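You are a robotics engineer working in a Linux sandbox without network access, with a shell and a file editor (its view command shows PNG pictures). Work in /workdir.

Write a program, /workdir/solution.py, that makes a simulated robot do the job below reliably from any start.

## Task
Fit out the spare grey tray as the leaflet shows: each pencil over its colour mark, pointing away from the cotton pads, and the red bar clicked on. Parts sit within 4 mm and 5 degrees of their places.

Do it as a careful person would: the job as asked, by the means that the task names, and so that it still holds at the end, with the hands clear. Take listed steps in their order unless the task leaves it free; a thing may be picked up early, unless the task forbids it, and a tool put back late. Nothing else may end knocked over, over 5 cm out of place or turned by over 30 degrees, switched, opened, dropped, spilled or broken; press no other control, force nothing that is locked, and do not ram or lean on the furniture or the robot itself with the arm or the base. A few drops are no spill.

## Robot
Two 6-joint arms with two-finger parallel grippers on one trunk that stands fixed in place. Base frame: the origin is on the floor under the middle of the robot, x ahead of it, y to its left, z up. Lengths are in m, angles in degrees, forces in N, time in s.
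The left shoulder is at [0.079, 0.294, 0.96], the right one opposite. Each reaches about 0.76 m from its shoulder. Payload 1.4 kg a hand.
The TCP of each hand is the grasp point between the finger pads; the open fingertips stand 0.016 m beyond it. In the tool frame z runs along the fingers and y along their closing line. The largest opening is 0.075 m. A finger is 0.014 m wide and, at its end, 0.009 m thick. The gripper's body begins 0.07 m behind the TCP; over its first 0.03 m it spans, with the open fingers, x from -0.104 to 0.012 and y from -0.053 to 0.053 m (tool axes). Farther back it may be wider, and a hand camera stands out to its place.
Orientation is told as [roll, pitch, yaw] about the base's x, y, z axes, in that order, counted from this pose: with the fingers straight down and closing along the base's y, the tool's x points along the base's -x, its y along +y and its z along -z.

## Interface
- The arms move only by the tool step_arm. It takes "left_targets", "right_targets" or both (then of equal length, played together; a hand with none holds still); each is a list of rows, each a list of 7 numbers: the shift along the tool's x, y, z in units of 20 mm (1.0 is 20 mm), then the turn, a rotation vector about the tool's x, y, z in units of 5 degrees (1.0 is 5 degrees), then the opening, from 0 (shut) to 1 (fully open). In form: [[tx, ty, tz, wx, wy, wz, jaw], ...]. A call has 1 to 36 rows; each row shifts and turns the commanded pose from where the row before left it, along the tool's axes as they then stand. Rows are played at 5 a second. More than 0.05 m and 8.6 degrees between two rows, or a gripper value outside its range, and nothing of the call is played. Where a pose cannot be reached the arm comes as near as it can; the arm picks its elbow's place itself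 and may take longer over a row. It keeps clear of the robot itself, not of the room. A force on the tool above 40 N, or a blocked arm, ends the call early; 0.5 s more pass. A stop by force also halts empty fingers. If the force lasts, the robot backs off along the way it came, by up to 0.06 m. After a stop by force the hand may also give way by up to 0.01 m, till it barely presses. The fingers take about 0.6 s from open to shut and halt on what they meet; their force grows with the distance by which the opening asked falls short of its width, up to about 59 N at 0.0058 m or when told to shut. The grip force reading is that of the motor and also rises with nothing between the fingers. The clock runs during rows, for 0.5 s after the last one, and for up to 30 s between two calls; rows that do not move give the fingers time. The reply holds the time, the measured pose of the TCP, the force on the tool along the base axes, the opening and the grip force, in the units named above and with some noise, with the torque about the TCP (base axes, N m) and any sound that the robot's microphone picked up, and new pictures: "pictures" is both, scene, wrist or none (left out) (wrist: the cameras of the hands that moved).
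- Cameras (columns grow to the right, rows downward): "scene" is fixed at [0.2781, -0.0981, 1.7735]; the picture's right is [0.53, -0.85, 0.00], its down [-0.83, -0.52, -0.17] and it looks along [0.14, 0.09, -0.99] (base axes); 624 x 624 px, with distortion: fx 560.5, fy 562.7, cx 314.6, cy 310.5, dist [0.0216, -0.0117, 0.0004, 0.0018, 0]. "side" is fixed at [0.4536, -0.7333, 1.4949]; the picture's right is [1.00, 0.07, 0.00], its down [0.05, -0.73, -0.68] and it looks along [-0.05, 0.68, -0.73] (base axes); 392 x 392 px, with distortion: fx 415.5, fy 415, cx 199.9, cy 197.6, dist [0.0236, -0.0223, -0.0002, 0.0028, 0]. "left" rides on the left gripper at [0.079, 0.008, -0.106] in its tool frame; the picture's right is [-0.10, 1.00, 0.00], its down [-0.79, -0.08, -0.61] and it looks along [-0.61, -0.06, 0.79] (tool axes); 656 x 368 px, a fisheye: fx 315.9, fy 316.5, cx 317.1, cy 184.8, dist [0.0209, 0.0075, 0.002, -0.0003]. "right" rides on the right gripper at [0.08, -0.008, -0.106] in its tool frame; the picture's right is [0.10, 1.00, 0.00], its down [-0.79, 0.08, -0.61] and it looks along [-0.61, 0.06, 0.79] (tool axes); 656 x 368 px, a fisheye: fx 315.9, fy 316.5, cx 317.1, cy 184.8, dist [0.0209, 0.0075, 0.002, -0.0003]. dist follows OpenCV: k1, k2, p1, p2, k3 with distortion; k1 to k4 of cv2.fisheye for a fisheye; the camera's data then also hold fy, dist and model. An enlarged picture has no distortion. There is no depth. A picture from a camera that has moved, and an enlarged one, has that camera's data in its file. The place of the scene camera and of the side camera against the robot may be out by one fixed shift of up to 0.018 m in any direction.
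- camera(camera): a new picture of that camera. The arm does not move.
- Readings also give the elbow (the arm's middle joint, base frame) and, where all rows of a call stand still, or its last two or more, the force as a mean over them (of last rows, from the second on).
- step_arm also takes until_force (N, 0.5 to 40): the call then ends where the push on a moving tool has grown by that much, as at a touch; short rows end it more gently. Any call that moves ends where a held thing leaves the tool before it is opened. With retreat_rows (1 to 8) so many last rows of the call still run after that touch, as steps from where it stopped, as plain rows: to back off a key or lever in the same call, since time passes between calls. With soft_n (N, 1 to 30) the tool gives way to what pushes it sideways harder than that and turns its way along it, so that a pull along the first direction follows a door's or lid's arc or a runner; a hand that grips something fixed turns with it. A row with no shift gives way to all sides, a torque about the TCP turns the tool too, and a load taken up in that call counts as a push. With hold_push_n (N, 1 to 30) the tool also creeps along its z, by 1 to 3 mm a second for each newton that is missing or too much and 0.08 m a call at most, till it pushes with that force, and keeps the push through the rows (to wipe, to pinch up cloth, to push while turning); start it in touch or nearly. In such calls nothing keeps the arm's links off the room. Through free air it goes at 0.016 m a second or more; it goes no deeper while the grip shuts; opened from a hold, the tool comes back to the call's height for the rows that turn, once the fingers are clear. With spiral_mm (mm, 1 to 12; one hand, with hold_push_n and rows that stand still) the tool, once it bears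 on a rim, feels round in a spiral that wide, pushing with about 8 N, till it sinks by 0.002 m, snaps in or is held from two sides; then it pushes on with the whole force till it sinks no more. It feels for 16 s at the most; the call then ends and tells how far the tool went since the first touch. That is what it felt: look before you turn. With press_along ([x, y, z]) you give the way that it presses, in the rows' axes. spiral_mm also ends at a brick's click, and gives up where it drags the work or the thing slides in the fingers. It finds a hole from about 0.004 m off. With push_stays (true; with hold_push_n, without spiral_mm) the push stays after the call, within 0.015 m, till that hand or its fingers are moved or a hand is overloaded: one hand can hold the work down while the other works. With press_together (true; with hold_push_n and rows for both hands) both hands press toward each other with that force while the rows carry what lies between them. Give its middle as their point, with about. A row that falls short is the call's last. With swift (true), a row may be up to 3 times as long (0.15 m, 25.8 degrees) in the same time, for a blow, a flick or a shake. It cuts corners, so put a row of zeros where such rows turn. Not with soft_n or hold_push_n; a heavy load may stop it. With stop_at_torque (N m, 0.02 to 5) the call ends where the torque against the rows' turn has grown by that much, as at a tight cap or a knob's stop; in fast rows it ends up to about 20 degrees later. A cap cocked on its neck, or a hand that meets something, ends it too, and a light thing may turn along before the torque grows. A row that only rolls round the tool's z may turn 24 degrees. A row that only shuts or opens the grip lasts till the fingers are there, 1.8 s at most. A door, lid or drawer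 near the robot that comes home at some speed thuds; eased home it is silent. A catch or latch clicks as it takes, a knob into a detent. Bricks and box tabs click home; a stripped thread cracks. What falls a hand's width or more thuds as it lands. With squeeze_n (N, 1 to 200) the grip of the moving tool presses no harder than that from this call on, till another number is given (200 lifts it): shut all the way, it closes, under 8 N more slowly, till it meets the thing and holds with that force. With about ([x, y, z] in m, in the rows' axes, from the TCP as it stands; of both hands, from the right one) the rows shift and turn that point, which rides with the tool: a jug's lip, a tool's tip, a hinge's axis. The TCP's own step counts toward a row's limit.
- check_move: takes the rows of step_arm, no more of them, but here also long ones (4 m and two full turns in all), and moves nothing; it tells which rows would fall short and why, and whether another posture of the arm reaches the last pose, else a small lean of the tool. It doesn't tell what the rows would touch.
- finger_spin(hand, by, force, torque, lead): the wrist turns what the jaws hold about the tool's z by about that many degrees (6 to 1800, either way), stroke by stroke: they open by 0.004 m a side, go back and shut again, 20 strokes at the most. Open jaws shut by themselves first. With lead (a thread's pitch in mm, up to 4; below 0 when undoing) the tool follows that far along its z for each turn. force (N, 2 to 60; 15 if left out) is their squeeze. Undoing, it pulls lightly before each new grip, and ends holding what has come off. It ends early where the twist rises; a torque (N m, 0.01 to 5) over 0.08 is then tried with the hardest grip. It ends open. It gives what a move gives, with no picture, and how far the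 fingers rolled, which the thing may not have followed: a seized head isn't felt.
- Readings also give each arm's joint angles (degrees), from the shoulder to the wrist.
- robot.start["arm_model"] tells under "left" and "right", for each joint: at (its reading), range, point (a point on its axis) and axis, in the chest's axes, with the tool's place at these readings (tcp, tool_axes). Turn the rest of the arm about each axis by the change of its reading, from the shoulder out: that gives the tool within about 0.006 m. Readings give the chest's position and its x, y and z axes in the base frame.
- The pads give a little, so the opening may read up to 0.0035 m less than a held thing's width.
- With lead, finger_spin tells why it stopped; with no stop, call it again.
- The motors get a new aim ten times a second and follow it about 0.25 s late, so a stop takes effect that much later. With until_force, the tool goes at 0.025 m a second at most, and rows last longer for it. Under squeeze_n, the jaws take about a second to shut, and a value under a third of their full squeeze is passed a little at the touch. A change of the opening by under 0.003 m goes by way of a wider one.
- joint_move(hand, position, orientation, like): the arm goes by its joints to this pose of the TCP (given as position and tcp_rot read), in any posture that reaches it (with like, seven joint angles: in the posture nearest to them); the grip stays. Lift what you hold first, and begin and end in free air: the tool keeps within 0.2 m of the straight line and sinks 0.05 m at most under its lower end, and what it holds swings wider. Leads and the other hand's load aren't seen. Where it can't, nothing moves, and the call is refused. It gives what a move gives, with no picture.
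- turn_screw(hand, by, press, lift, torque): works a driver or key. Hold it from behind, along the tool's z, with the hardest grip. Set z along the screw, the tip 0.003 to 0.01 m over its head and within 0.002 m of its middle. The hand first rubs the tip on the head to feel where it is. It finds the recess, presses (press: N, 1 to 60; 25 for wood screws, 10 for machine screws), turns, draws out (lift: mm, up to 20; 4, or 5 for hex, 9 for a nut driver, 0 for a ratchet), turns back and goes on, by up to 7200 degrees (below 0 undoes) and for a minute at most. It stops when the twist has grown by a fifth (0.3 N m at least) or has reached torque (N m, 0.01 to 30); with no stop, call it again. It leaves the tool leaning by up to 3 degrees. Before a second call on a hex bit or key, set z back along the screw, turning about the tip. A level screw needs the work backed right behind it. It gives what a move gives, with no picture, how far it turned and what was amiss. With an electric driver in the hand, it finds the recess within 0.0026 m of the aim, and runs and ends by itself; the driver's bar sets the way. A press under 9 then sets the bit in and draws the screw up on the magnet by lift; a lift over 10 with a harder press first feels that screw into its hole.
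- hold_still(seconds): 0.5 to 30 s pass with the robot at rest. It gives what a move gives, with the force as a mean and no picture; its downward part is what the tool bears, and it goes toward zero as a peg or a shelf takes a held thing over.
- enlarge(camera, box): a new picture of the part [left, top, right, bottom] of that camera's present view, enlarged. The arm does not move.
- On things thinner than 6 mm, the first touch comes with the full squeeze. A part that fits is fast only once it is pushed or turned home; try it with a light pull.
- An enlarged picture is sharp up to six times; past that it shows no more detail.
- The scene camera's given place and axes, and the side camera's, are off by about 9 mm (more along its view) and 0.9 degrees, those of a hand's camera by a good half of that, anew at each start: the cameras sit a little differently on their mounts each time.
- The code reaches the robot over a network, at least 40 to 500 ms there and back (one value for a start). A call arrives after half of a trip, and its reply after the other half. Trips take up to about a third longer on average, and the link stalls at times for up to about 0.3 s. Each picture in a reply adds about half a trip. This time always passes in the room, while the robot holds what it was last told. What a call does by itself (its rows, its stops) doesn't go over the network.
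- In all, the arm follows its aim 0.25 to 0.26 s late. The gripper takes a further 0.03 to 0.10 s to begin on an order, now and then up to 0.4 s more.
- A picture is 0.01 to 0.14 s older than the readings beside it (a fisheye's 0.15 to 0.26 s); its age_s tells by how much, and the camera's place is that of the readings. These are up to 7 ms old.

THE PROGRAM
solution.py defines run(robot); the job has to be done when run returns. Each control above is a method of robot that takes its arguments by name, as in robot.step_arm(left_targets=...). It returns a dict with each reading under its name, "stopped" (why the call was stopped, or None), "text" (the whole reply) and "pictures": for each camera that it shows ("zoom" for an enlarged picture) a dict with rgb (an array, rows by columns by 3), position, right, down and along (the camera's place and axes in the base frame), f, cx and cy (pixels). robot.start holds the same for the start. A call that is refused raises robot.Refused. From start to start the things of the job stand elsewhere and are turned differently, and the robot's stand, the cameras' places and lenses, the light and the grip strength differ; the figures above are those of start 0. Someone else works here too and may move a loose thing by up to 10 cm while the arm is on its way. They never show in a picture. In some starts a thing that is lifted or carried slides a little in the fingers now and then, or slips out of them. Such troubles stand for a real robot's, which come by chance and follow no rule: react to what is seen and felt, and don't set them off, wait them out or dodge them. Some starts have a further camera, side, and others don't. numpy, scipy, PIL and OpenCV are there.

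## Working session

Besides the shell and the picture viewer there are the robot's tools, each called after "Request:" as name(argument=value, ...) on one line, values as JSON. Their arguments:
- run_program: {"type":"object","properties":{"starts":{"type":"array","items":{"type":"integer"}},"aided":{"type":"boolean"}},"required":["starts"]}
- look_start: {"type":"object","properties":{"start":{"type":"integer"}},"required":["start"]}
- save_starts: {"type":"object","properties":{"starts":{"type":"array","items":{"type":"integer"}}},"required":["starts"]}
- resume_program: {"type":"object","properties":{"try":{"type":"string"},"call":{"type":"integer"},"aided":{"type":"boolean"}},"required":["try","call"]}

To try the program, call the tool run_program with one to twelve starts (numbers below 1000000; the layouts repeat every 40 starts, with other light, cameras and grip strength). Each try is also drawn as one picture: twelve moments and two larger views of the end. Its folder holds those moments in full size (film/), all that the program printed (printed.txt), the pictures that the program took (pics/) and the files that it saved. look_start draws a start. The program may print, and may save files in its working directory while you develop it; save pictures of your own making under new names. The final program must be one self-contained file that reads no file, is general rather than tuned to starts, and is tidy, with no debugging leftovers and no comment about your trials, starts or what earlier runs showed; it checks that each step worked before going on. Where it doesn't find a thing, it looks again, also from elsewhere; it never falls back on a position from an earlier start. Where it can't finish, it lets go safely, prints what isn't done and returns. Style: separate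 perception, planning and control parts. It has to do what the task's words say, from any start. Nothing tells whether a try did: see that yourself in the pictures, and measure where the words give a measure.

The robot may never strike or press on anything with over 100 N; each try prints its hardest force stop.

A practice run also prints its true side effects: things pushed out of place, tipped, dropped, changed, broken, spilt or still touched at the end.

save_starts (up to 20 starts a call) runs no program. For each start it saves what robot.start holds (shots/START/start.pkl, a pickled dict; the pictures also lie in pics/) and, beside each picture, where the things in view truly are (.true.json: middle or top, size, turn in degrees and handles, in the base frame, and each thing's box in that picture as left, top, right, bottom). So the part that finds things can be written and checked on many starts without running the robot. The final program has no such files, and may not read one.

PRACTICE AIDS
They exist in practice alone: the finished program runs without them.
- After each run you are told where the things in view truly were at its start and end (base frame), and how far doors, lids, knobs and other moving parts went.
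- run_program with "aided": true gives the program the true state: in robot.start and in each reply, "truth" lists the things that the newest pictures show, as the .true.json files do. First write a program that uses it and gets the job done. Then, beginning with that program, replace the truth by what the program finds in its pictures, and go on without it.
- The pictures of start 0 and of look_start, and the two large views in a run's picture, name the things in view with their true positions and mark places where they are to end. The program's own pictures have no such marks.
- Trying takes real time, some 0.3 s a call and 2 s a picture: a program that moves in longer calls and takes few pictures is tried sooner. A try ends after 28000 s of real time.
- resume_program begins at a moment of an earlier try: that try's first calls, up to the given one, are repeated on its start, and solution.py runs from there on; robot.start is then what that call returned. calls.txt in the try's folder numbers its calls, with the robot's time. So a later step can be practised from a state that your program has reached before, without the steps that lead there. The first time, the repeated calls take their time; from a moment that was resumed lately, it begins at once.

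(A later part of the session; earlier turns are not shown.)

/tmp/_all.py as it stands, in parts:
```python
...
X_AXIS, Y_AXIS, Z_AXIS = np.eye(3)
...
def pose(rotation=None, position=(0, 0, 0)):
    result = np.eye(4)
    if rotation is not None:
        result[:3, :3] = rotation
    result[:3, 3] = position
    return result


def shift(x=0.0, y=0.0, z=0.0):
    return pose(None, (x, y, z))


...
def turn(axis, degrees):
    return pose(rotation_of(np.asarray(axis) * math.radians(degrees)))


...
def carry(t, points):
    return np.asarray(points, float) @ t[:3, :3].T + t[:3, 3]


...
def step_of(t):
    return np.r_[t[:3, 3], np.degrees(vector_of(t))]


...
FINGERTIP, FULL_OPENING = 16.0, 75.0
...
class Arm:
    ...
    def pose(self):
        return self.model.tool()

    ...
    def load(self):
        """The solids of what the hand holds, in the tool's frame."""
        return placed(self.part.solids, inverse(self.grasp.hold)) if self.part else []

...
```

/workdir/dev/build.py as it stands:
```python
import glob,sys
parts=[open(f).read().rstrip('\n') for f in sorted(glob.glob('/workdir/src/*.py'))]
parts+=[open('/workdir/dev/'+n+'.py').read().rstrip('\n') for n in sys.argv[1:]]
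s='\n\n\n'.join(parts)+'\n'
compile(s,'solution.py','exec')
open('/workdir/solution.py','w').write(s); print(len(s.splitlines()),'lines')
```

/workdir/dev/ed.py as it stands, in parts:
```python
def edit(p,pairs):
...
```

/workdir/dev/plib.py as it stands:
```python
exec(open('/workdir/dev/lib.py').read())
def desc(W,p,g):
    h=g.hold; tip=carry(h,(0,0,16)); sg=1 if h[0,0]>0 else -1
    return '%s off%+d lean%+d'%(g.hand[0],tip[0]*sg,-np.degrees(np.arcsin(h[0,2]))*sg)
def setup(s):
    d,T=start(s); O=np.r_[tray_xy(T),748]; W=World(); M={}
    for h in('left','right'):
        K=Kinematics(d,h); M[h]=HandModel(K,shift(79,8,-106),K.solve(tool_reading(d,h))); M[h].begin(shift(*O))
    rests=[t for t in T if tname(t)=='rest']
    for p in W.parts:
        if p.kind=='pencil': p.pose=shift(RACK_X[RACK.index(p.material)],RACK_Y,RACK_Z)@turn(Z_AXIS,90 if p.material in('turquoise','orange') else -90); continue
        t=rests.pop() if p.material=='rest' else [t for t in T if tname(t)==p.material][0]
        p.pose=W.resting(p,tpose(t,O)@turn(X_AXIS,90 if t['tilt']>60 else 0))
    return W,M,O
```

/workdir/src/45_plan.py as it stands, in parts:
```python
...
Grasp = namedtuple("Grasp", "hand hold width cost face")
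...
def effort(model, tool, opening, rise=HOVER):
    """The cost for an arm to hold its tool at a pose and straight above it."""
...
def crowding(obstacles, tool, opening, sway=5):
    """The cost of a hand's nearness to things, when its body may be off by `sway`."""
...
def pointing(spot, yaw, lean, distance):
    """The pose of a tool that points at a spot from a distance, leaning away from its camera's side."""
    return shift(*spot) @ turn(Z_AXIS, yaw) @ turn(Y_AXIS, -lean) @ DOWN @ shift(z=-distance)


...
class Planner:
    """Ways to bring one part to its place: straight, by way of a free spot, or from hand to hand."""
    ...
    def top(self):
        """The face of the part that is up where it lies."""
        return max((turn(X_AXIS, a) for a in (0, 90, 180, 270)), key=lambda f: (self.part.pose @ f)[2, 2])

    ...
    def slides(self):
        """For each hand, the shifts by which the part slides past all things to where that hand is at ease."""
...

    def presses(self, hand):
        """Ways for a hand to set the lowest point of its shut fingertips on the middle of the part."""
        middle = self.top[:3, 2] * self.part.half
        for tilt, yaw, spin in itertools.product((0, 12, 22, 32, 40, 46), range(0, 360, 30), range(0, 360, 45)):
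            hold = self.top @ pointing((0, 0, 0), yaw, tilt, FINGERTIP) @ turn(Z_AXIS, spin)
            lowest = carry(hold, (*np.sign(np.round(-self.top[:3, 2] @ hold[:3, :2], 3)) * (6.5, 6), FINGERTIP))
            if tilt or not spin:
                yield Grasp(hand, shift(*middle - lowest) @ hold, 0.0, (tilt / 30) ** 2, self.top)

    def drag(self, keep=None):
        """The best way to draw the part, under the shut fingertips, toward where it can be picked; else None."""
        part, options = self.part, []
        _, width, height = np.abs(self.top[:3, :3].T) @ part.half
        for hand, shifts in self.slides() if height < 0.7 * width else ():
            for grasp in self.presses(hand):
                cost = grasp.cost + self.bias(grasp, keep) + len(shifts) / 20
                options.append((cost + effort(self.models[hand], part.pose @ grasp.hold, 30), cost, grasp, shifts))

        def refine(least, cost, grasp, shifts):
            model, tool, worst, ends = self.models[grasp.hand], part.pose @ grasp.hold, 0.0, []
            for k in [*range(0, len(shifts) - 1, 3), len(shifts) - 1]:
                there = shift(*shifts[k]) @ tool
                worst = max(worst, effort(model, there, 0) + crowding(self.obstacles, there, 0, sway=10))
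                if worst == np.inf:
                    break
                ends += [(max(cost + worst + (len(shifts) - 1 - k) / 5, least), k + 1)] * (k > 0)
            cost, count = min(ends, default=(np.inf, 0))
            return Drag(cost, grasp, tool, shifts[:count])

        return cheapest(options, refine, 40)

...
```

```bash
cd /workdir && cat > /tmp/e.py <<'EOF'
exec(open('dev/ed.py').read())
edit('src/45_plan.py',[('''        """Ways for a hand to set the lowest point of its shut fingertips on the middle of the part."""
        middle = self.top[:3, 2] * self.part.half
        for tilt, yaw, spin in itertools.product((0, 12, 22, 32, 40, 46), range(0, 360, 30), range(0, 360, 45)):
            hold = self.top @ pointing((0, 0, 0), yaw, tilt, FINGERTIP) @ turn(Z_AXIS, spin)
            lowest = carry(hold, (*np.sign(np.round(-self.top[:3, 2] @ hold[:3, :2], 3)) * (6.5, 6), FINGERTIP))
            if tilt or not spin:
                yield Grasp(hand, shift(*middle - lowest) @ hold, 0.0, (tilt / 30) ** 2, self.top)
''','''        """Ways for a hand to set the lowest point of its shut fingertips on the part's middle, or nearer to an end."""
        middle = self.top[:3, 2] * self.part.half
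        for tilt, yaw, spin in itertools.product((0, 12, 22, 32, 40, 46, 52), range(0, 360, 30), range(0, 360, 45)):
            hold = self.top @ pointing((0, 0, 0), yaw, tilt, FINGERTIP) @ turn(Z_AXIS, spin)
            lowest = carry(hold, (*np.sign(np.round(-self.top[:3, 2] @ hold[:3, :2], 3)) * (6.5, 6), FINGERTIP))
            for end in (0, -1, 1) if tilt > 32 else (0,) if tilt or not spin else ():
                spot = middle + (0.7 * end * self.part.half[0], 0, 0)
                yield Grasp(hand, shift(*spot - lowest) @ hold, 0.0, (tilt / 30) ** 2 + 3 * abs(end), self.top)
''')])
EOF
python /tmp/e.py; python dev/build.py; grep -l "plans.pkl" dev/*.py; cat > /tmp/d.py <<'EOF'
exec(open('/workdir/dev/plib.py').read())
import pickle
PL=pickle.load(open('/workdir/runs/051_start30/plans.pkl','rb'))
for n in (48,76,132):
    W,M,O=setup(30); d=PL[n]
    for p,(po,se,fi,tr) in zip(W.parts,d['parts']): p.pose,p.seated,p.fitted,p.tried=po,se,fi,[Grasp(*g) for g in tr]
    for h in M: M[h].__dict__.update(d['models'][h])
    p=W.parts[d['part']]; P=Planner(W,M,p); T0=time.time()
    print(n,step_of(p.pose).round())
    for h,s in P.slides(): print(h,len(s),s[-1])
    e=sorted((round(effort(M['left'],p.pose@g.hold,30)+g.cost,1),round(np.degrees(np.arccos(-(p.pose@g.hold)[2,2]))),round(crowding(P.obstacles,p.pose@g.hold,0,10),1),round(g.hold[0,3])) for g in P.presses('left'))
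    print([tuple(map(float,x)) for x in e[:12]])
    k=P.drag(); print(k and (k.cost,k.shifts[-1],k.grasp.hold[:3,3]),time.time()-T0)
EOF
OMP_NUM_THREADS=1 python /tmp/d.py
```

```text
2725 lines
dev/dbg.py
48 [308. 208.  -6.  69.  72.  70.]
left 44 [-220.  250.    0.]
right 10 [-20. -90.   0.]
[(6.2, 50.0, inf, 46.0), (6.3, 51.0, inf, 4.0), (6.3, 51.0, inf, 51.0), (6.4, 50.0, inf, 0.0), (8.7, 44.0, inf, 46.0), (9.0, 45.0, inf, 50.0), (36.0, 50.0, inf, 47.0), (37.2, 51.0, inf, 51.0), (37.3, 51.0, inf, 50.0), (inf, 2.0, 0.0, 0.0), (inf, 2.0, 0.1, 0.0), (inf, 2.0, 0.1, 0.0)]
None 14.319350957870483
76 [307. 209.  -4.  69.  73.  72.]
left 44 [-220.  250.    0.]
right 10 [-20. -90.   0.]
[(6.2, 50.0, inf, 46.0), (6.2, 50.0, inf, 51.0), (7.0, 50.0, inf, 4.0), (7.1, 50.0, inf, 0.0), (9.3, 44.0, inf, 46.0), (9.9, 44.0, inf, 50.0), (10.7, 50.0, inf, 51.0), (35.9, 50.0, inf, 47.0), (inf, 2.0, 0.0, 0.0), (inf, 2.0, 0.0, 0.0), (inf, 2.0, 0.2, 0.0), (inf, 2.0, 0.4, 0.0)]
None 14.301577806472778
132 [307. 209.  -5.  69.  72.  72.]
left 44 [-220.  250.    0.]
right 10 [-20. -90.   0.]
[(5.6, 51.0, inf, 0.0), (5.8, 51.0, inf, 4.0), (6.1, 51.0, inf, 46.0), (6.2, 51.0, inf, 51.0), (7.9, 45.0, inf, 46.0), (8.4, 45.0, inf, 50.0), (9.5, 51.0, inf, 51.0), (35.7, 51.0, inf, 47.0), (36.4, 51.0, inf, 50.0), (36.6, 51.0, inf, 47.0), (inf, 1.0, 0.0, 0.0), (inf, 1.0, 0.0, 0.0)]
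None 13.98427128791809
```

```bash
cd /workdir && cat > /tmp/e.py <<'EOF'
import re
new=open('src/45_plan.py').read(); old=open('src_v045/45_plan.py').read()
cut=lambda s:s[s.index('    def presses('):s.index('    def drag(self, keep')]
open('src/45_plan.py','w').write(new.replace(cut(new),cut(old)))
EOF
python /tmp/e.py; diff -r src src_v045; python dev/build.py; awk 'length>120' solution.py; python dev/unused.py; rm -rf src_v052; cp -r src src_v052; cp solution.py /tmp/final_052.py; python -c "
import random
r=random.Random(); s=[]
while len(s)<10:
    n=r.randrange(1000,1000000)
    if n%40 not in [x%40 for x in s]: s.append(n)
print(s,[x%40 for x in s])"
```

```text
diff -r src/45_plan.py src_v045/45_plan.py
241,244c241
<         """Poses at the part's place in which a grasp may let go of it, with their costs.
< 
<         A pencil is best held between the rests, where the fingers cannot tip up its neighbour.
<         """
---
>         """Poses at the part's place in which a grasp may let go of it, with their costs."""
253,254d249
<                 if part.kind == "pencil":
<                     cost += min(max(abs(tip[0]) - 35, 0) / 2, 7)
diff -r src/50_arm.py src_v045/50_arm.py
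155c155
<         Once the wrist is well bent, its spring alone keeps up the push. It ends early where the hand drops off.
---
>         It ends early where the hand drops off what it pushes on.
164,168c164
<                 commands = between(self.command, aim, 6, 1.5)
<                 if gap(self.command, tool_reading(self.reply, self.hand))[1] < 4.5:
<                     self._push(force, commands)
<                 else:
<                     self._play([self._row(command) for command in commands])
---
>                 self._push(force, between(self.command, aim, 6, 1.5))
diff -r src/60_job.py src_v045/60_job.py
425c425
<                     self.persist(part.name, functools.partial(self.fitter.fit, part), 10)
---
>                     self.persist(part.name, functools.partial(self.fitter.fit, part), 6)
2724 lines
undefined self in top
[443181, 730894, 136805, 46314, 431263, 951304, 363089, 511906, 904602, 537320] [21, 14, 5, 34, 23, 24, 9, 26, 2, 0]
```

Request:
run_program(starts=[443181,730894,136805,46314,431263,951304])

```text
start 443181: the program ran to its end; ended at 1426 s after 565 calls; force stops 0; side effects: none; picture: runs/052_start443181/film.png
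truly, at the start (base frame, m): tray divider middle [0.481, 0.075, 0.761], turned -90.0 degrees; pencil rest middle [0.58, 0.004, 0.755], turned -103.0 degrees; pencil rest middle [0.588, 0.185, 0.743], turned -13.0 degrees; carmine studio pencil middle [0.372, 0.23, 0.767], turned -90.0 degrees; tangerine studio pencil middle [0.486, 0.23, 0.767], turned 90.0 degrees; lemon studio pencil middle [0.258, 0.23, 0.767], turned -90.0 degrees; leaf studio pencil middle [0.448, 0.23, 0.767], turned -90.0 degrees; turquoise studio pencil middle [0.334, 0.23, 0.767], turned 90.0 degrees; cobalt studio pencil middle [0.524, 0.23, 0.767], turned -90.0 degrees; plum studio pencil middle [0.296, 0.23, 0.767], turned -90.0 degrees; blush studio pencil middle [0.41, 0.23, 0.767], turned -90.0 degrees; banded cotton pad bundle middle [0.281, -0.285, 0.76], turned -86.0 degrees; pink block eraser middle [0.447, -0.396, 0.747], turned -99.0 degrees; green block eraser middle [0.276, -0.4, 0.747], turned 106.0 degrees; clip bar middle [0.576, -0.09, 0.756], turned -40.0 degrees; spare grey tray middle [0.306, -0.045, 0.763], turned -90.0 degrees
truly, at the end (base frame, m): tray divider middle [0.305, -0.005, 0.765], turned -90.0 degrees; pencil rest middle [0.304, -0.049, 0.761], turned 90.0 degrees; pencil rest middle [0.304, -0.149, 0.761], turned 90.0 degrees; carmine studio pencil middle [0.25, -0.102, 0.768], turned -90.0 degrees; tangerine studio pencil middle [0.265, -0.101, 0.768], turned -90.0 degrees; lemon studio pencil middle [0.281, -0.101, 0.768], turned -90.0 degrees; leaf studio pencil middle [0.296, -0.1, 0.768], turned -90.0 degrees; turquoise studio pencil middle [0.312, -0.1, 0.768], turned -90.0 degrees; cobalt studio pencil middle [0.327, -0.101, 0.768],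 turned -90.0 degrees; plum studio pencil middle [0.343, -0.1, 0.768], turned -90.0 degrees; blush studio pencil middle [0.358, -0.103, 0.768], turned -90.0 degrees; banded cotton pad bundle middle [0.331, 0.051, 0.764], turned -90.0 degrees; pink block eraser middle [0.27, 0.077, 0.759], turned -90.0 degrees; green block eraser middle [0.269, 0.032, 0.759], turned 90.0 degrees; clip bar middle [0.305, -0.099, 0.782], turned -90.0 degrees
red bar: it does not click on
red bar: it does not click on
The tray is fitted out.

start 730894: the program ran to its end; ended at 1686 s after 561 calls; force stops 0; side effects: none; picture: runs/052_start730894/film.png
truly, at the start (base frame, m): tray divider middle [0.431, 0.075, 0.761], turned -90.0 degrees; pencil rest middle [0.45, 0.033, 0.757], turned 80.0 degrees; pencil rest middle [0.406, -0.152, 0.757], turned -17.0 degrees; carmine studio pencil middle [0.322, 0.23, 0.767], turned -90.0 degrees; tangerine studio pencil middle [0.436, 0.23, 0.767], turned 90.0 degrees; lemon studio pencil middle [0.208, 0.23, 0.767], turned -90.0 degrees; leaf studio pencil middle [0.398, 0.23, 0.767], turned -90.0 degrees; turquoise studio pencil middle [0.284, 0.23, 0.767], turned 90.0 degrees; cobalt studio pencil middle [0.474, 0.23, 0.767], turned -90.0 degrees; plum studio pencil middle [0.246, 0.23, 0.767], turned -90.0 degrees; blush studio pencil middle [0.36, 0.23, 0.767], turned -90.0 degrees; banded cotton pad bundle middle [0.299, -0.389, 0.757], turned -37.0 degrees; pink block eraser middle [0.288, -0.242, 0.755], turned -14.0 degrees; green block eraser middle [0.305, -0.306, 0.755], turned -84.0 degrees; clip bar middle [0.541, -0.153, 0.747], turned -1.0 degrees; spare grey tray middle [0.256, -0.045,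 0.763], turned -90.0 degrees
truly, at the end (base frame, m): tray divider middle [0.256, -0.007, 0.765], turned -90.0 degrees; pencil rest middle [0.256, -0.151, 0.761], turned -90.0 degrees; pencil rest middle [0.255, -0.051, 0.761], turned -90.0 degrees; carmine studio pencil middle [0.201, -0.104, 0.768], turned -90.0 degrees; tangerine studio pencil middle [0.217, -0.103, 0.768], turned -90.0 degrees; lemon studio pencil middle [0.232, -0.103, 0.768], turned -90.0 degrees; leaf studio pencil middle [0.248, -0.103, 0.768], turned -90.0 degrees; turquoise studio pencil middle [0.263, -0.103, 0.768], turned -90.0 degrees; cobalt studio pencil middle [0.279, -0.103, 0.768], turned -90.0 degrees; plum studio pencil middle [0.294, -0.104, 0.768], turned -90.0 degrees; blush studio pencil middle [0.31, -0.104, 0.768], turned -90.0 degrees; banded cotton pad bundle middle [0.284, 0.051, 0.764], turned 90.0 degrees; pink block eraser middle [0.218, 0.074, 0.759], turned 89.0 degrees; green block eraser middle [0.219, 0.031, 0.759], turned -91.0 degrees; clip bar middle [0.256, -0.101, 0.782], turned -90.0 degrees
divider: it does not sit in its place
The tray is fitted out.

start 136805: the program ran to its end; ended at 1062 s after 419 calls; force stops 0; side effects: none; picture: runs/052_start136805/film.png
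truly, at the start (base frame, m): tray divider middle [0.531, 0.025, 0.761], turned -90.0 degrees; pencil rest middle [0.663, 0.093, 0.743], turned 43.0 degrees; pencil rest middle [0.537, -0.136, 0.757], turned 95.0 degrees; carmine studio pencil middle [0.422, 0.18, 0.767], turned -90.0 degrees; tangerine studio pencil middle [0.536, 0.18, 0.767], turned 90.0 degrees; lemon studio pencil middle [0.308, 0.18, 0.767], turned -90.0 degrees; leaf studio pencil middle [0.498, 0.18, 0.767], turned -90.0 degrees; turquoise studio pencil middle [0.384, 0.18, 0.767], turned 90.0 degrees; cobalt studio pencil middle [0.574, 0.18, 0.767], turned -90.0 degrees; plum studio pencil middle [0.346, 0.18, 0.767], turned -90.0 degrees; blush studio pencil middle [0.46, 0.18, 0.767], turned -90.0 degrees; banded cotton pad bundle middle [0.301, -0.355, 0.76], turned 51.0 degrees; pink block eraser middle [0.465, -0.316, 0.755], turned -158.0 degrees; green block eraser middle [0.451, -0.408, 0.753], turned -98.0 degrees; clip bar middle [0.591, -0.21, 0.757], turned -59.0 degrees; pencil project board middle [0.441, -0.06, 0.754], turned -90.0 degrees
truly, at the end (base frame, m): tray divider middle [0.356, -0.055, 0.765], turned -90.0 degrees; pencil rest middle [0.356, -0.199, 0.761], turned -90.0 degrees; pencil rest middle [0.356, -0.099, 0.761], turned 90.0 degrees; carmine studio pencil middle [0.302, -0.152, 0.768], turned -90.0 degrees; tangerine studio pencil middle [0.318, -0.15, 0.768], turned -90.0 degrees; lemon studio pencil middle [0.333, -0.152, 0.768], turned -90.0 degrees; leaf studio pencil middle [0.349, -0.153, 0.768], turned -90.0 degrees; turquoise studio pencil middle [0.364, -0.152, 0.768], turned -90.0 degrees; cobalt studio pencil middle [0.38, -0.151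, 0.768], turned -90.0 degrees; plum studio pencil middle [0.395, -0.151, 0.768], turned -90.0 degrees; blush studio pencil middle [0.411, -0.151, 0.768], turned -90.0 degrees; banded cotton pad bundle middle [0.384, 0.003, 0.764], turned 90.0 degrees; pink block eraser middle [0.322, 0.026, 0.759], turned -90.0 degrees; green block eraser middle [0.321, -0.018, 0.759], turned -90.0 degrees; clip bar middle [0.356, -0.149, 0.782], turned -90.0 degrees
The tray is fitted out.

start 46314: the program ran to its end; ended at 1230 s after 466 calls; force stops 0; side effects: none; picture: runs/052_start46314/film.png
truly, at the start (base frame, m): tray divider middle [0.481, 0.125, 0.761], turned -90.0 degrees; pencil rest middle [0.624, 0.133, 0.749], turned -160.0 degrees; pencil rest middle [0.569, -0.079, 0.749], turned -179.0 degrees; carmine studio pencil middle [0.372, 0.28, 0.767], turned -90.0 degrees; tangerine studio pencil middle [0.486, 0.28, 0.767], turned 90.0 degrees; lemon studio pencil middle [0.258, 0.28, 0.767], turned -90.0 degrees; leaf studio pencil middle [0.448, 0.28, 0.767], turned -90.0 degrees; turquoise studio pencil middle [0.334, 0.28, 0.767], turned 90.0 degrees; cobalt studio pencil middle [0.524, 0.28, 0.767], turned -90.0 degrees; plum studio pencil middle [0.296, 0.28, 0.767], turned -90.0 degrees; blush studio pencil middle [0.41, 0.28, 0.767], turned -90.0 degrees; banded cotton pad bundle middle [0.31, -0.251, 0.76], turned -19.0 degrees; pink block eraser middle [0.213, -0.204, 0.754], turned 38.0 degrees; green block eraser middle [0.466, -0.309, 0.753], turned -113.0 degrees; clip bar middle [0.481, -0.15, 0.759], turned 38.0 degrees; spare grey tray middle [0.306, 0.005, 0.763], turned -90.0 degrees
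truly, at the end (base frame, m): tray divider middle [0.305, 0.043, 0.765], turned -90.0 degrees; pencil rest middle [0.305, -0.101, 0.761], turned -90.0 degrees; pencil rest middle [0.305, -0.001, 0.761], turned -90.0 degrees; carmine studio pencil middle [0.251, -0.053, 0.768], turned -90.0 degrees; tangerine studio pencil middle [0.266, -0.053, 0.768], turned -90.0 degrees; lemon studio pencil middle [0.282, -0.053, 0.768], turned -90.0 degrees; leaf studio pencil middle [0.297, -0.053, 0.768], turned -90.0 degrees; turquoise studio pencil middle [0.313, -0.053, 0.768], turned -90.0 degrees; cobalt studio pencil middle [0.328, -0.053, 0.768], turned -90.0 degrees; plum studio pencil middle [0.344, -0.052, 0.768], turned -90.0 degrees; blush studio pencil middle [0.359, -0.055, 0.768], turned -90.0 degrees; banded cotton pad bundle middle [0.332, 0.102, 0.764], turned 91.0 degrees; pink block eraser middle [0.27, 0.125, 0.759], turned 90.0 degrees; green block eraser middle [0.27, 0.081, 0.759], turned -90.0 degrees; clip bar middle [0.305, -0.051, 0.782], turned 90.0 degrees
second pencil rest: the fingers have not shut on it
pink eraser: it does not sit in its place
pink eraser: it does not sit in its place
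The tray is fitted out.

start 431263: the program ran to its end; ended at 1338 s after 587 calls; force stops 0; side effects: none; picture: runs/052_start431263/film.png
truly, at the start (base frame, m): tray divider middle [0.581, 0.075, 0.761], turned -90.0 degrees; pencil rest middle [0.685, 0.021, 0.755], turned 99.0 degrees; pencil rest middle [0.302, 0.02, 0.749], turned -5.0 degrees; carmine studio pencil middle [0.472, 0.23, 0.767], turned -90.0 degrees; tangerine studio pencil middle [0.586, 0.23, 0.767], turned 90.0 degrees; lemon studio pencil middle [0.358, 0.23, 0.767], turned -90.0 degrees; leaf studio pencil middle [0.548, 0.23, 0.767], turned -90.0 degrees; turquoise studio pencil middle [0.434, 0.23, 0.767], turned 90.0 degrees; cobalt studio pencil middle [0.624, 0.23, 0.767], turned -90.0 degrees; plum studio pencil middle [0.396, 0.23, 0.767], turned -90.0 degrees; blush studio pencil middle [0.51, 0.23, 0.767], turned -90.0 degrees; banded cotton pad bundle middle [0.41, -0.373, 0.758], turned 26.0 degrees; pink block eraser middle [0.626, -0.117, 0.755], turned 14.0 degrees; green block eraser middle [0.577, -0.262, 0.755], turned -4.0 degrees; clip bar middle [0.626, -0.209, 0.758], turned 93.0 degrees; spare grey tray middle [0.406, -0.045, 0.763], turned -90.0 degrees
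truly, at the end (base frame, m): tray divider middle [0.407, -0.006, 0.765], turned -90.0 degrees; pencil rest middle [0.406, -0.149, 0.761], turned 90.0 degrees; pencil rest middle [0.406, -0.049, 0.761], turned -90.0 degrees; carmine studio pencil middle [0.352, -0.102, 0.768], turned -90.0 degrees; tangerine studio pencil middle [0.368, -0.101, 0.768], turned -90.0 degrees; lemon studio pencil middle [0.383, -0.101, 0.768], turned -90.0 degrees; leaf studio pencil middle [0.399, -0.104, 0.768], turned -90.0 degrees; turquoise studio pencil middle [0.414, -0.099, 0.768], turned -90.0 degrees; cobalt studio pencil middle [0.43, -0.101, 0.768], turned -90.0 degrees; plum studio pencil middle [0.445, -0.1, 0.768], turned -90.0 degrees; blush studio pencil middle [0.461, -0.103, 0.768], turned -90.0 degrees; banded cotton pad bundle middle [0.433, 0.054, 0.764], turned 90.0 degrees; pink block eraser middle [0.37, 0.076, 0.759], turned 91.0 degrees; green block eraser middle [0.371, 0.032, 0.759], turned -90.0 degrees; clip bar middle [0.406, -0.099, 0.782], turned 90.0 degrees
blue pencil: it does not sit in its place
green pencil: stopped in row 14 (left hand): the held thing left the tool; the commanded pose is now the measured one
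cotton pads: it does not sit in its place
cotton pads: it does not sit in its place
The tray is fitted out.

start 951304: the program ran to its end; ended at 1026 s after 410 calls; force stops 0; side effects: none; picture: runs/052_start951304/film.png
truly, at the start (base frame, m): tray divider middle [0.581, 0.075, 0.761], turned -90.0 degrees; pencil rest middle [0.625, -0.007, 0.757], turned 88.0 degrees; pencil rest middle [0.581, -0.209, 0.757], turned -94.0 degrees; carmine studio pencil middle [0.472, 0.23, 0.767], turned -90.0 degrees; tangerine studio pencil middle [0.586, 0.23, 0.767], turned 90.0 degrees; lemon studio pencil middle [0.358, 0.23, 0.767], turned -90.0 degrees; leaf studio pencil middle [0.548, 0.23, 0.767], turned -90.0 degrees; turquoise studio pencil middle [0.434, 0.23, 0.767], turned 90.0 degrees; cobalt studio pencil middle [0.624, 0.23, 0.767], turned -90.0 degrees; plum studio pencil middle [0.396, 0.23, 0.767], turned -90.0 degrees; blush studio pencil middle [0.51, 0.23, 0.767], turned -90.0 degrees; banded cotton pad bundle middle [0.344, -0.363, 0.758], turned 171.0 degrees; pink block eraser middle [0.64, -0.173, 0.755], turned 94.0 degrees; green block eraser middle [0.549, -0.109, 0.755], turned 168.0 degrees; clip bar middle [0.484, -0.366, 0.756], turned -75.0 degrees; spare grey tray middle [0.406, -0.045, 0.763], turned -90.0 degrees
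truly, at the end (base frame, m): tray divider middle [0.407, -0.006, 0.765], turned -90.0 degrees; pencil rest middle [0.406, -0.149, 0.761], turned 90.0 degrees; pencil rest middle [0.406, -0.049, 0.761], turned -90.0 degrees; carmine studio pencil middle [0.352, -0.103, 0.768], turned -90.0 degrees; tangerine studio pencil middle [0.367, -0.102, 0.768], turned -90.0 degrees; lemon studio pencil middle [0.383, -0.103, 0.768], turned -90.0 degrees; leaf studio pencil middle [0.398, -0.103, 0.768], turned -90.0 degrees; turquoise studio pencil middle [0.414, -0.102, 0.768], turned -90.0 degrees; cobalt studio pencil middle [0.429, -0.102, 0.768], turned -90.0 degrees; plum studio pencil middle [0.445, -0.101, 0.768], turned -90.0 degrees; blush studio pencil middle [0.46, -0.101, 0.768], turned -90.0 degrees; banded cotton pad bundle middle [0.433, 0.052, 0.764], turned -89.0 degrees; pink block eraser middle [0.372, 0.076, 0.759], turned 90.0 degrees; green block eraser middle [0.372, 0.032, 0.759], turned 90.0 degrees; clip bar middle [0.407, -0.1, 0.782], turned -90.0 degrees
cotton pads: the fingers have not shut on it
The tray is fitted out.
```

Request:
run_program(starts=[363089,511906,904602,537320])

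```text
start 363089: the program ran to its end; ended at 1094 s after 428 calls; force stops 0; side effects: none; picture: runs/053_start363089/film.png
truly, at the start (base frame, m): tray divider middle [0.531, 0.125, 0.761], turned -90.0 degrees; pencil rest middle [0.648, 0.185, 0.749], turned 15.0 degrees; pencil rest middle [0.55, 0.075, 0.757], turned 91.0 degrees; carmine studio pencil middle [0.422, 0.28, 0.767], turned -90.0 degrees; tangerine studio pencil middle [0.536, 0.28, 0.767], turned 90.0 degrees; lemon studio pencil middle [0.308, 0.28, 0.767], turned -90.0 degrees; leaf studio pencil middle [0.498, 0.28, 0.767], turned -90.0 degrees; turquoise studio pencil middle [0.384, 0.28, 0.767], turned 90.0 degrees; cobalt studio pencil middle [0.574, 0.28, 0.767], turned -90.0 degrees; plum studio pencil middle [0.346, 0.28, 0.767], turned -90.0 degrees; blush studio pencil middle [0.46, 0.28, 0.767], turned -90.0 degrees; banded cotton pad bundle middle [0.372, -0.209, 0.76], turned 168.0 degrees; pink block eraser middle [0.513, -0.159, 0.755], turned 90.0 degrees; green block eraser middle [0.266, -0.244, 0.754], turned -128.0 degrees; clip bar middle [0.497, -0.258, 0.758], turned -10.0 degrees; spare grey tray middle [0.356, 0.005, 0.763], turned -90.0 degrees
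truly, at the end (base frame, m): tray divider middle [0.357, 0.044, 0.765], turned -90.0 degrees; pencil rest middle [0.356, -0.101, 0.761], turned 90.0 degrees; pencil rest middle [0.356, -0.001, 0.761], turned 90.0 degrees; carmine studio pencil middle [0.302, -0.052, 0.768], turned -90.0 degrees; tangerine studio pencil middle [0.318, -0.054, 0.768], turned -90.0 degrees; lemon studio pencil middle [0.333, -0.053, 0.768], turned -90.0 degrees; leaf studio pencil middle [0.349, -0.053, 0.768], turned -90.0 degrees; turquoise studio pencil middle [0.364, -0.052, 0.768], turned -90.0 degrees; cobalt studio pencil middle [0.38, -0.053, 0.768], turned -90.0 degrees; plum studio pencil middle [0.395, -0.054, 0.768], turned -90.0 degrees; blush studio pencil middle [0.411, -0.055, 0.768], turned -90.0 degrees; banded cotton pad bundle middle [0.385, 0.102, 0.764], turned -90.0 degrees; pink block eraser middle [0.321, 0.123, 0.759], turned 90.0 degrees; green block eraser middle [0.32, 0.08, 0.759], turned -91.0 degrees; clip bar middle [0.356, -0.05, 0.782], turned -90.0 degrees
The tray is fitted out.

start 511906: the program ran to its end; ended at 1247 s after 472 calls; force stops 0; side effects: none; picture: runs/053_start511906/film.png
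truly, at the start (base frame, m): tray divider middle [0.581, 0.025, 0.761], turned -90.0 degrees; pencil rest middle [0.696, -0.085, 0.749], turned 0.0 degrees; pencil rest middle [0.669, 0.044, 0.749], turned 178.0 degrees; carmine studio pencil middle [0.472, 0.18, 0.767], turned -90.0 degrees; tangerine studio pencil middle [0.586, 0.18, 0.767], turned 90.0 degrees; lemon studio pencil middle [0.358, 0.18, 0.767], turned -90.0 degrees; leaf studio pencil middle [0.548, 0.18, 0.767], turned -90.0 degrees; turquoise studio pencil middle [0.434, 0.18, 0.767], turned 90.0 degrees; cobalt studio pencil middle [0.624, 0.18, 0.767], turned -90.0 degrees; plum studio pencil middle [0.396, 0.18, 0.767], turned -90.0 degrees; blush studio pencil middle [0.51, 0.18, 0.767], turned -90.0 degrees; banded cotton pad bundle middle [0.356, -0.39, 0.76], turned 67.0 degrees; pink block eraser middle [0.563, -0.267, 0.755], turned -70.0 degrees; green block eraser middle [0.588, -0.34, 0.755], turned 100.0 degrees; clip bar middle [0.579, -0.185, 0.759], turned -90.0 degrees; spare grey tray middle [0.406, -0.095, 0.763], turned -90.0 degrees
truly, at the end (base frame, m): tray divider middle [0.406, -0.057, 0.765], turned -90.0 degrees; pencil rest middle [0.406, -0.201, 0.761], turned 90.0 degrees; pencil rest middle [0.406, -0.101, 0.761], turned -90.0 degrees; carmine studio pencil middle [0.352, -0.157, 0.768], turned -90.0 degrees; tangerine studio pencil middle [0.367, -0.152, 0.768], turned -90.0 degrees; lemon studio pencil middle [0.383, -0.152, 0.768], turned -90.0 degrees; leaf studio pencil middle [0.398, -0.151, 0.768], turned -90.0 degrees; turquoise studio pencil middle [0.414, -0.153, 0.768], turned -90.0 degrees; cobalt studio pencil middle [0.429, -0.155, 0.768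], turned -90.0 degrees; plum studio pencil middle [0.445, -0.153, 0.768], turned -90.0 degrees; blush studio pencil middle [0.46, -0.152, 0.768], turned -90.0 degrees; banded cotton pad bundle middle [0.432, -0.001, 0.764], turned 90.0 degrees; pink block eraser middle [0.372, 0.025, 0.759], turned -90.0 degrees; green block eraser middle [0.369, -0.019, 0.759], turned 91.0 degrees; clip bar middle [0.406, -0.151, 0.782], turned -90.0 degrees
first pencil rest: the fingers have met something
purple pencil: it does not sit in its place
Not done: red pencil

start 904602: the program ran to its end; ended at 1231 s after 470 calls; force stops 0; side effects: none; picture: runs/053_start904602/film.png
truly, at the start (base frame, m): tray divider middle [0.431, 0.025, 0.761], turned -90.0 degrees; pencil rest middle [0.53, -0.014, 0.743], turned 167.0 degrees; pencil rest middle [0.496, -0.258, 0.757], turned 63.0 degrees; carmine studio pencil middle [0.322, 0.18, 0.767], turned -90.0 degrees; tangerine studio pencil middle [0.436, 0.18, 0.767], turned 90.0 degrees; lemon studio pencil middle [0.208, 0.18, 0.767], turned -90.0 degrees; leaf studio pencil middle [0.398, 0.18, 0.767], turned -90.0 degrees; turquoise studio pencil middle [0.284, 0.18, 0.767], turned 90.0 degrees; cobalt studio pencil middle [0.474, 0.18, 0.767], turned -90.0 degrees; plum studio pencil middle [0.246, 0.18, 0.767], turned -90.0 degrees; blush studio pencil middle [0.36, 0.18, 0.767], turned -90.0 degrees; banded cotton pad bundle middle [0.438, -0.375, 0.76], turned 9.0 degrees; pink block eraser middle [0.275, -0.448, 0.747], turned -162.0 degrees; green block eraser middle [0.29, -0.29, 0.755], turned -133.0 degrees; clip bar middle [0.425, -0.131, 0.759], turned 82.0 degrees; spare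 grey tray middle [0.256, -0.095, 0.763], turned -90.0 degrees
truly, at the end (base frame, m): tray divider middle [0.255, -0.055, 0.765], turned -90.0 degrees; pencil rest middle [0.255, -0.198, 0.761], turned -90.0 degrees; pencil rest middle [0.256, -0.098, 0.761], turned 90.0 degrees; carmine studio pencil middle [0.201, -0.151, 0.768], turned -90.0 degrees; tangerine studio pencil middle [0.217, -0.151, 0.768], turned -90.0 degrees; lemon studio pencil middle [0.232, -0.153, 0.768], turned -90.0 degrees; leaf studio pencil middle [0.248, -0.151, 0.768], turned -90.0 degrees; turquoise studio pencil middle [0.263, -0.15, 0.768], turned -90.0 degrees; cobalt studio pencil middle [0.279, -0.152, 0.768], turned -90.0 degrees; plum studio pencil middle [0.294, -0.15, 0.768], turned -90.0 degrees; blush studio pencil middle [0.31, -0.151, 0.768], turned -90.0 degrees; banded cotton pad bundle middle [0.283, 0.002, 0.764], turned 90.0 degrees; pink block eraser middle [0.219, 0.027, 0.759], turned -89.0 degrees; green block eraser middle [0.219, -0.016, 0.759], turned -90.0 degrees; clip bar middle [0.255, -0.148, 0.782], turned 90.0 degrees
cotton pads: stopped in row 3 (right hand): the held thing left the tool; the commanded pose is now the measured one
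The tray is fitted out.

start 537320: the program ran to its end; ended at 1063 s after 489 calls; force stops 0; side effects: none; picture: runs/053_start537320/film.png
truly, at the start (base frame, m): tray divider middle [0.531, 0.025, 0.761], turned -90.0 degrees; pencil rest middle [0.559, -0.342, 0.757], turned -174.0 degrees; pencil rest middle [0.585, -0.123, 0.757], turned -85.0 degrees; carmine studio pencil middle [0.422, 0.18, 0.767], turned -90.0 degrees; tangerine studio pencil middle [0.536, 0.18, 0.767], turned 90.0 degrees; lemon studio pencil middle [0.308, 0.18, 0.767], turned -90.0 degrees; leaf studio pencil middle [0.498, 0.18, 0.767], turned -90.0 degrees; turquoise studio pencil middle [0.384, 0.18, 0.767], turned 90.0 degrees; cobalt studio pencil middle [0.574, 0.18, 0.767], turned -90.0 degrees; plum studio pencil middle [0.346, 0.18, 0.767], turned -90.0 degrees; blush studio pencil middle [0.46, 0.18, 0.767], turned -90.0 degrees; banded cotton pad bundle middle [0.299, -0.408, 0.76], turned 48.0 degrees; pink block eraser middle [0.576, -0.173, 0.755], turned -52.0 degrees; green block eraser middle [0.452, -0.388, 0.755], turned -61.0 degrees; clip bar middle [0.603, -0.073, 0.757], turned 96.0 degrees; spare grey tray middle [0.356, -0.095, 0.763], turned -90.0 degrees
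truly, at the end (base frame, m): tray divider middle [0.357, -0.056, 0.765], turned -90.0 degrees; pencil rest middle [0.356, -0.1, 0.761], turned -90.0 degrees; pencil rest middle [0.356, -0.2, 0.761], turned -90.0 degrees; carmine studio pencil middle [0.302, -0.153, 0.768], turned -90.0 degrees; tangerine studio pencil middle [0.318, -0.153, 0.768], turned -90.0 degrees; lemon studio pencil middle [0.333, -0.151, 0.768], turned -90.0 degrees; leaf studio pencil middle [0.349, -0.152, 0.768], turned -90.0 degrees; turquoise studio pencil middle [0.364, -0.153, 0.768], turned -90.0 degrees; cobalt studio pencil middle [0.38, -0.152, 0.768], turned -90.0 degrees; plum studio pencil middle [0.395, -0.155, 0.768], turned -90.0 degrees; blush studio pencil middle [0.411, -0.152, 0.768], turned -90.0 degrees; banded cotton pad bundle middle [0.385, 0.003, 0.764], turned 90.0 degrees; pink block eraser middle [0.325, 0.026, 0.759], turned -90.0 degrees; green block eraser middle [0.322, -0.02, 0.759], turned -90.0 degrees; clip bar middle [0.357, -0.15, 0.782], turned 90.0 degrees
blue pencil: it does not sit in its place
yellow pencil: stopped in row 4 (left hand): the held thing left the tool; the commanded pose is now the measured one
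cotton pads: it does not sit in its place
The tray is fitted out.
```

View /workdir/runs/053_start511906/film.png

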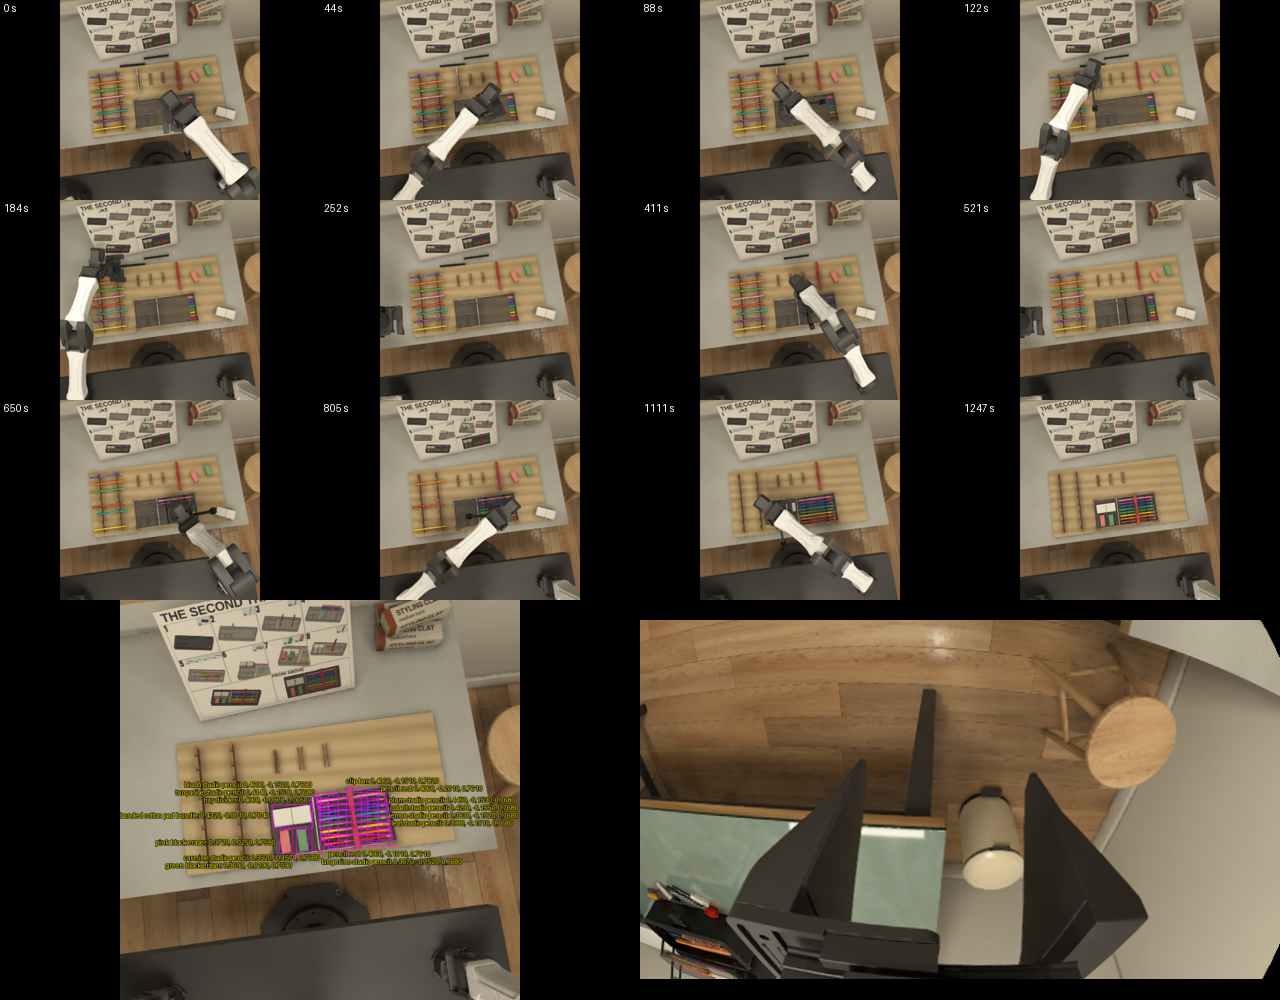

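View /workdir/runs/053_start537320/film.png

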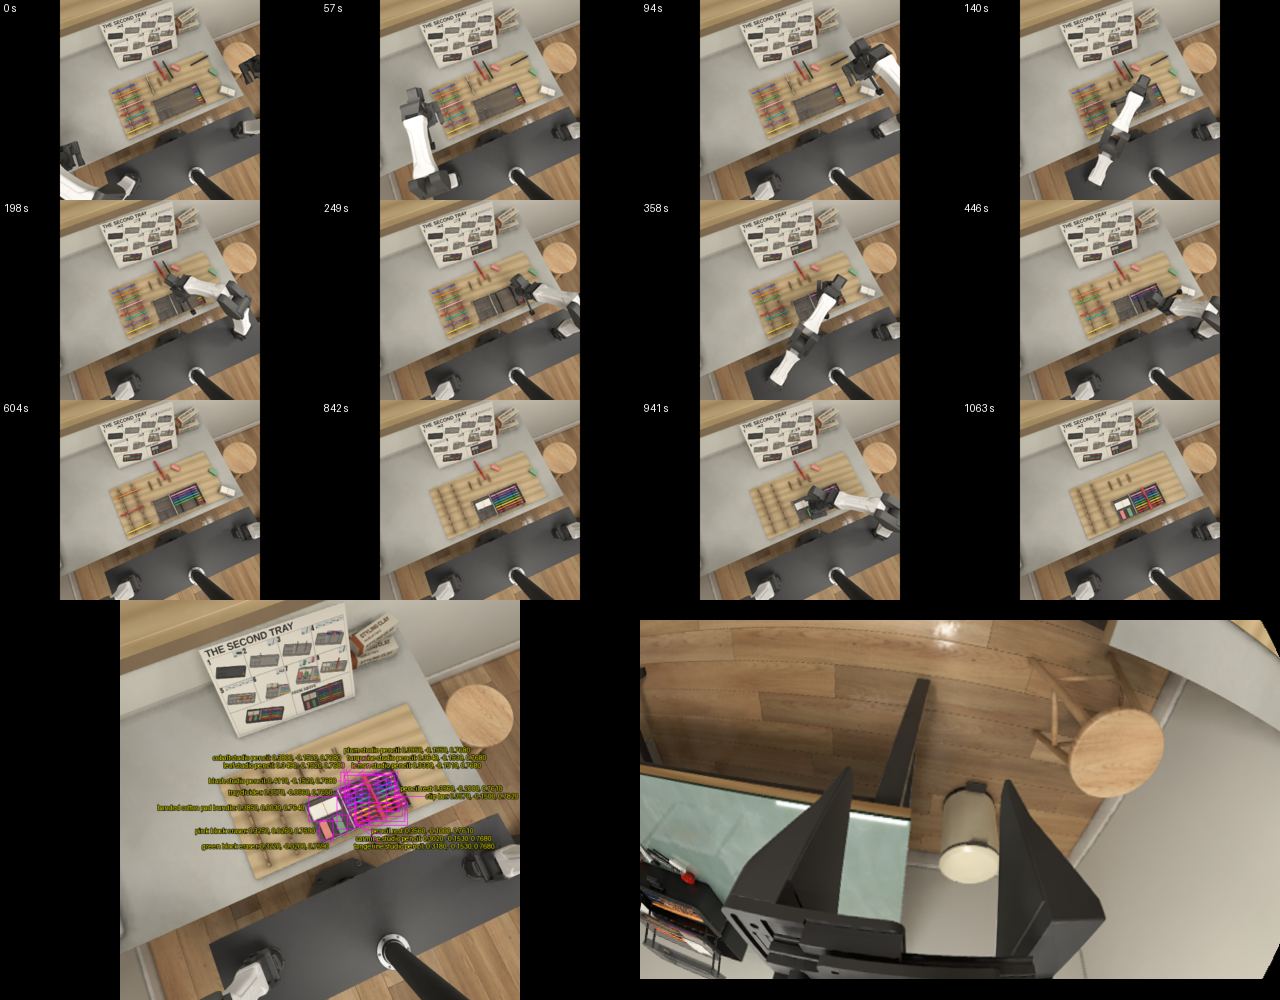

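```bash
cd /workdir && for d in runs/052_* runs/053_*; do cmp solution.py $d/solution.py && echo "same $d"; done; grep -n "open(\|pickle\|truth\|imwrite\|np.load\|import " solution.py; grep -n -i "start [0-9]\|trial\|debug\|TODO\|earlier run\|layout" solution.py; grep -n "print(" solution.py; grep -n "#" solution.py | grep -v "^[0-9]*:# =" | head -30; sed -n 1,22p solution.py
```

```text
same runs/052_start136805
same runs/052_start431263
same runs/052_start443181
same runs/052_start46314
same runs/052_start730894
same runs/052_start951304
same runs/053_start363089
same runs/053_start511906
same runs/053_start537320
same runs/053_start904602
9:import contextlib
10:import copy
11:import functools
12:import itertools
13:import math
14:from collections import namedtuple
16:import cv2
17:import numpy as np
18:from scipy import ndimage
19:from scipy.optimize import linprog
20:from scipy.sparse.csgraph import dijkstra
21:from scipy.spatial import ConvexHull, KDTree
22:from scipy.spatial.transform import Rotation
2679:                print(f"{name}: {trouble}")
2718:        print(f"Given up at: {step}")
2722:        print("Not done: the hands are not clear")
2724:    print("Not done: " + ", ".join(missing) if missing else "The tray is fitted out.")
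26:# Geometry: rigid poses (4 x 4, millimetres) and convex solids
204:# Models: the board, the tray, the parts and the hand
205:#
206:# The board's frame has its origin on the board under the tray's middle, x across the tray
207:# (from the red mark to the pink one), y along it (from the marks to the pads) and z up.
208:# A part's frame has its origin in the part's middle, x along it and z up as it is to sit.
238:CHEST = [box((-200, CHEST_FRONT), (-430, 430), (845, 919), UNKNOWN, False)]  # in the base frame
506:# Perception: pictures and the fit of models to their edges
1275:# Planning: arm kinematics, and the error between readings and the true hand
1519:# Planning: grasps, ways to let go, and routes
1520:#
1521:# Each choice has a cost: nothing for an upright hand with room to spare, infinity if it cannot be.
2010:# Control: the arms
2279:# Control: the job
"""Fits out the spare grey tray: divider, pencil rests, pencils, cotton pads, erasers and the red bar.

Perception fits solid models to the edges in the cameras' pictures; this finds the parts and
corrects each arm's model of its own errors. Planning chooses grasps, ways to let go and routes.
Control carries them out, checks each step by sight, feel or sound, and begins it anew if it fails.
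Lengths are in millimetres and angles in degrees.
"""

import contextlib
import copy
import functools
import itertools
import math
from collections import namedtuple

import cv2
import numpy as np
from scipy import ndimage
from scipy.optimize import linprog
from scipy.sparse.csgraph import dijkstra
from scipy.spatial import ConvexHull, KDTree
from scipy.spatial.transform import Rotation
```

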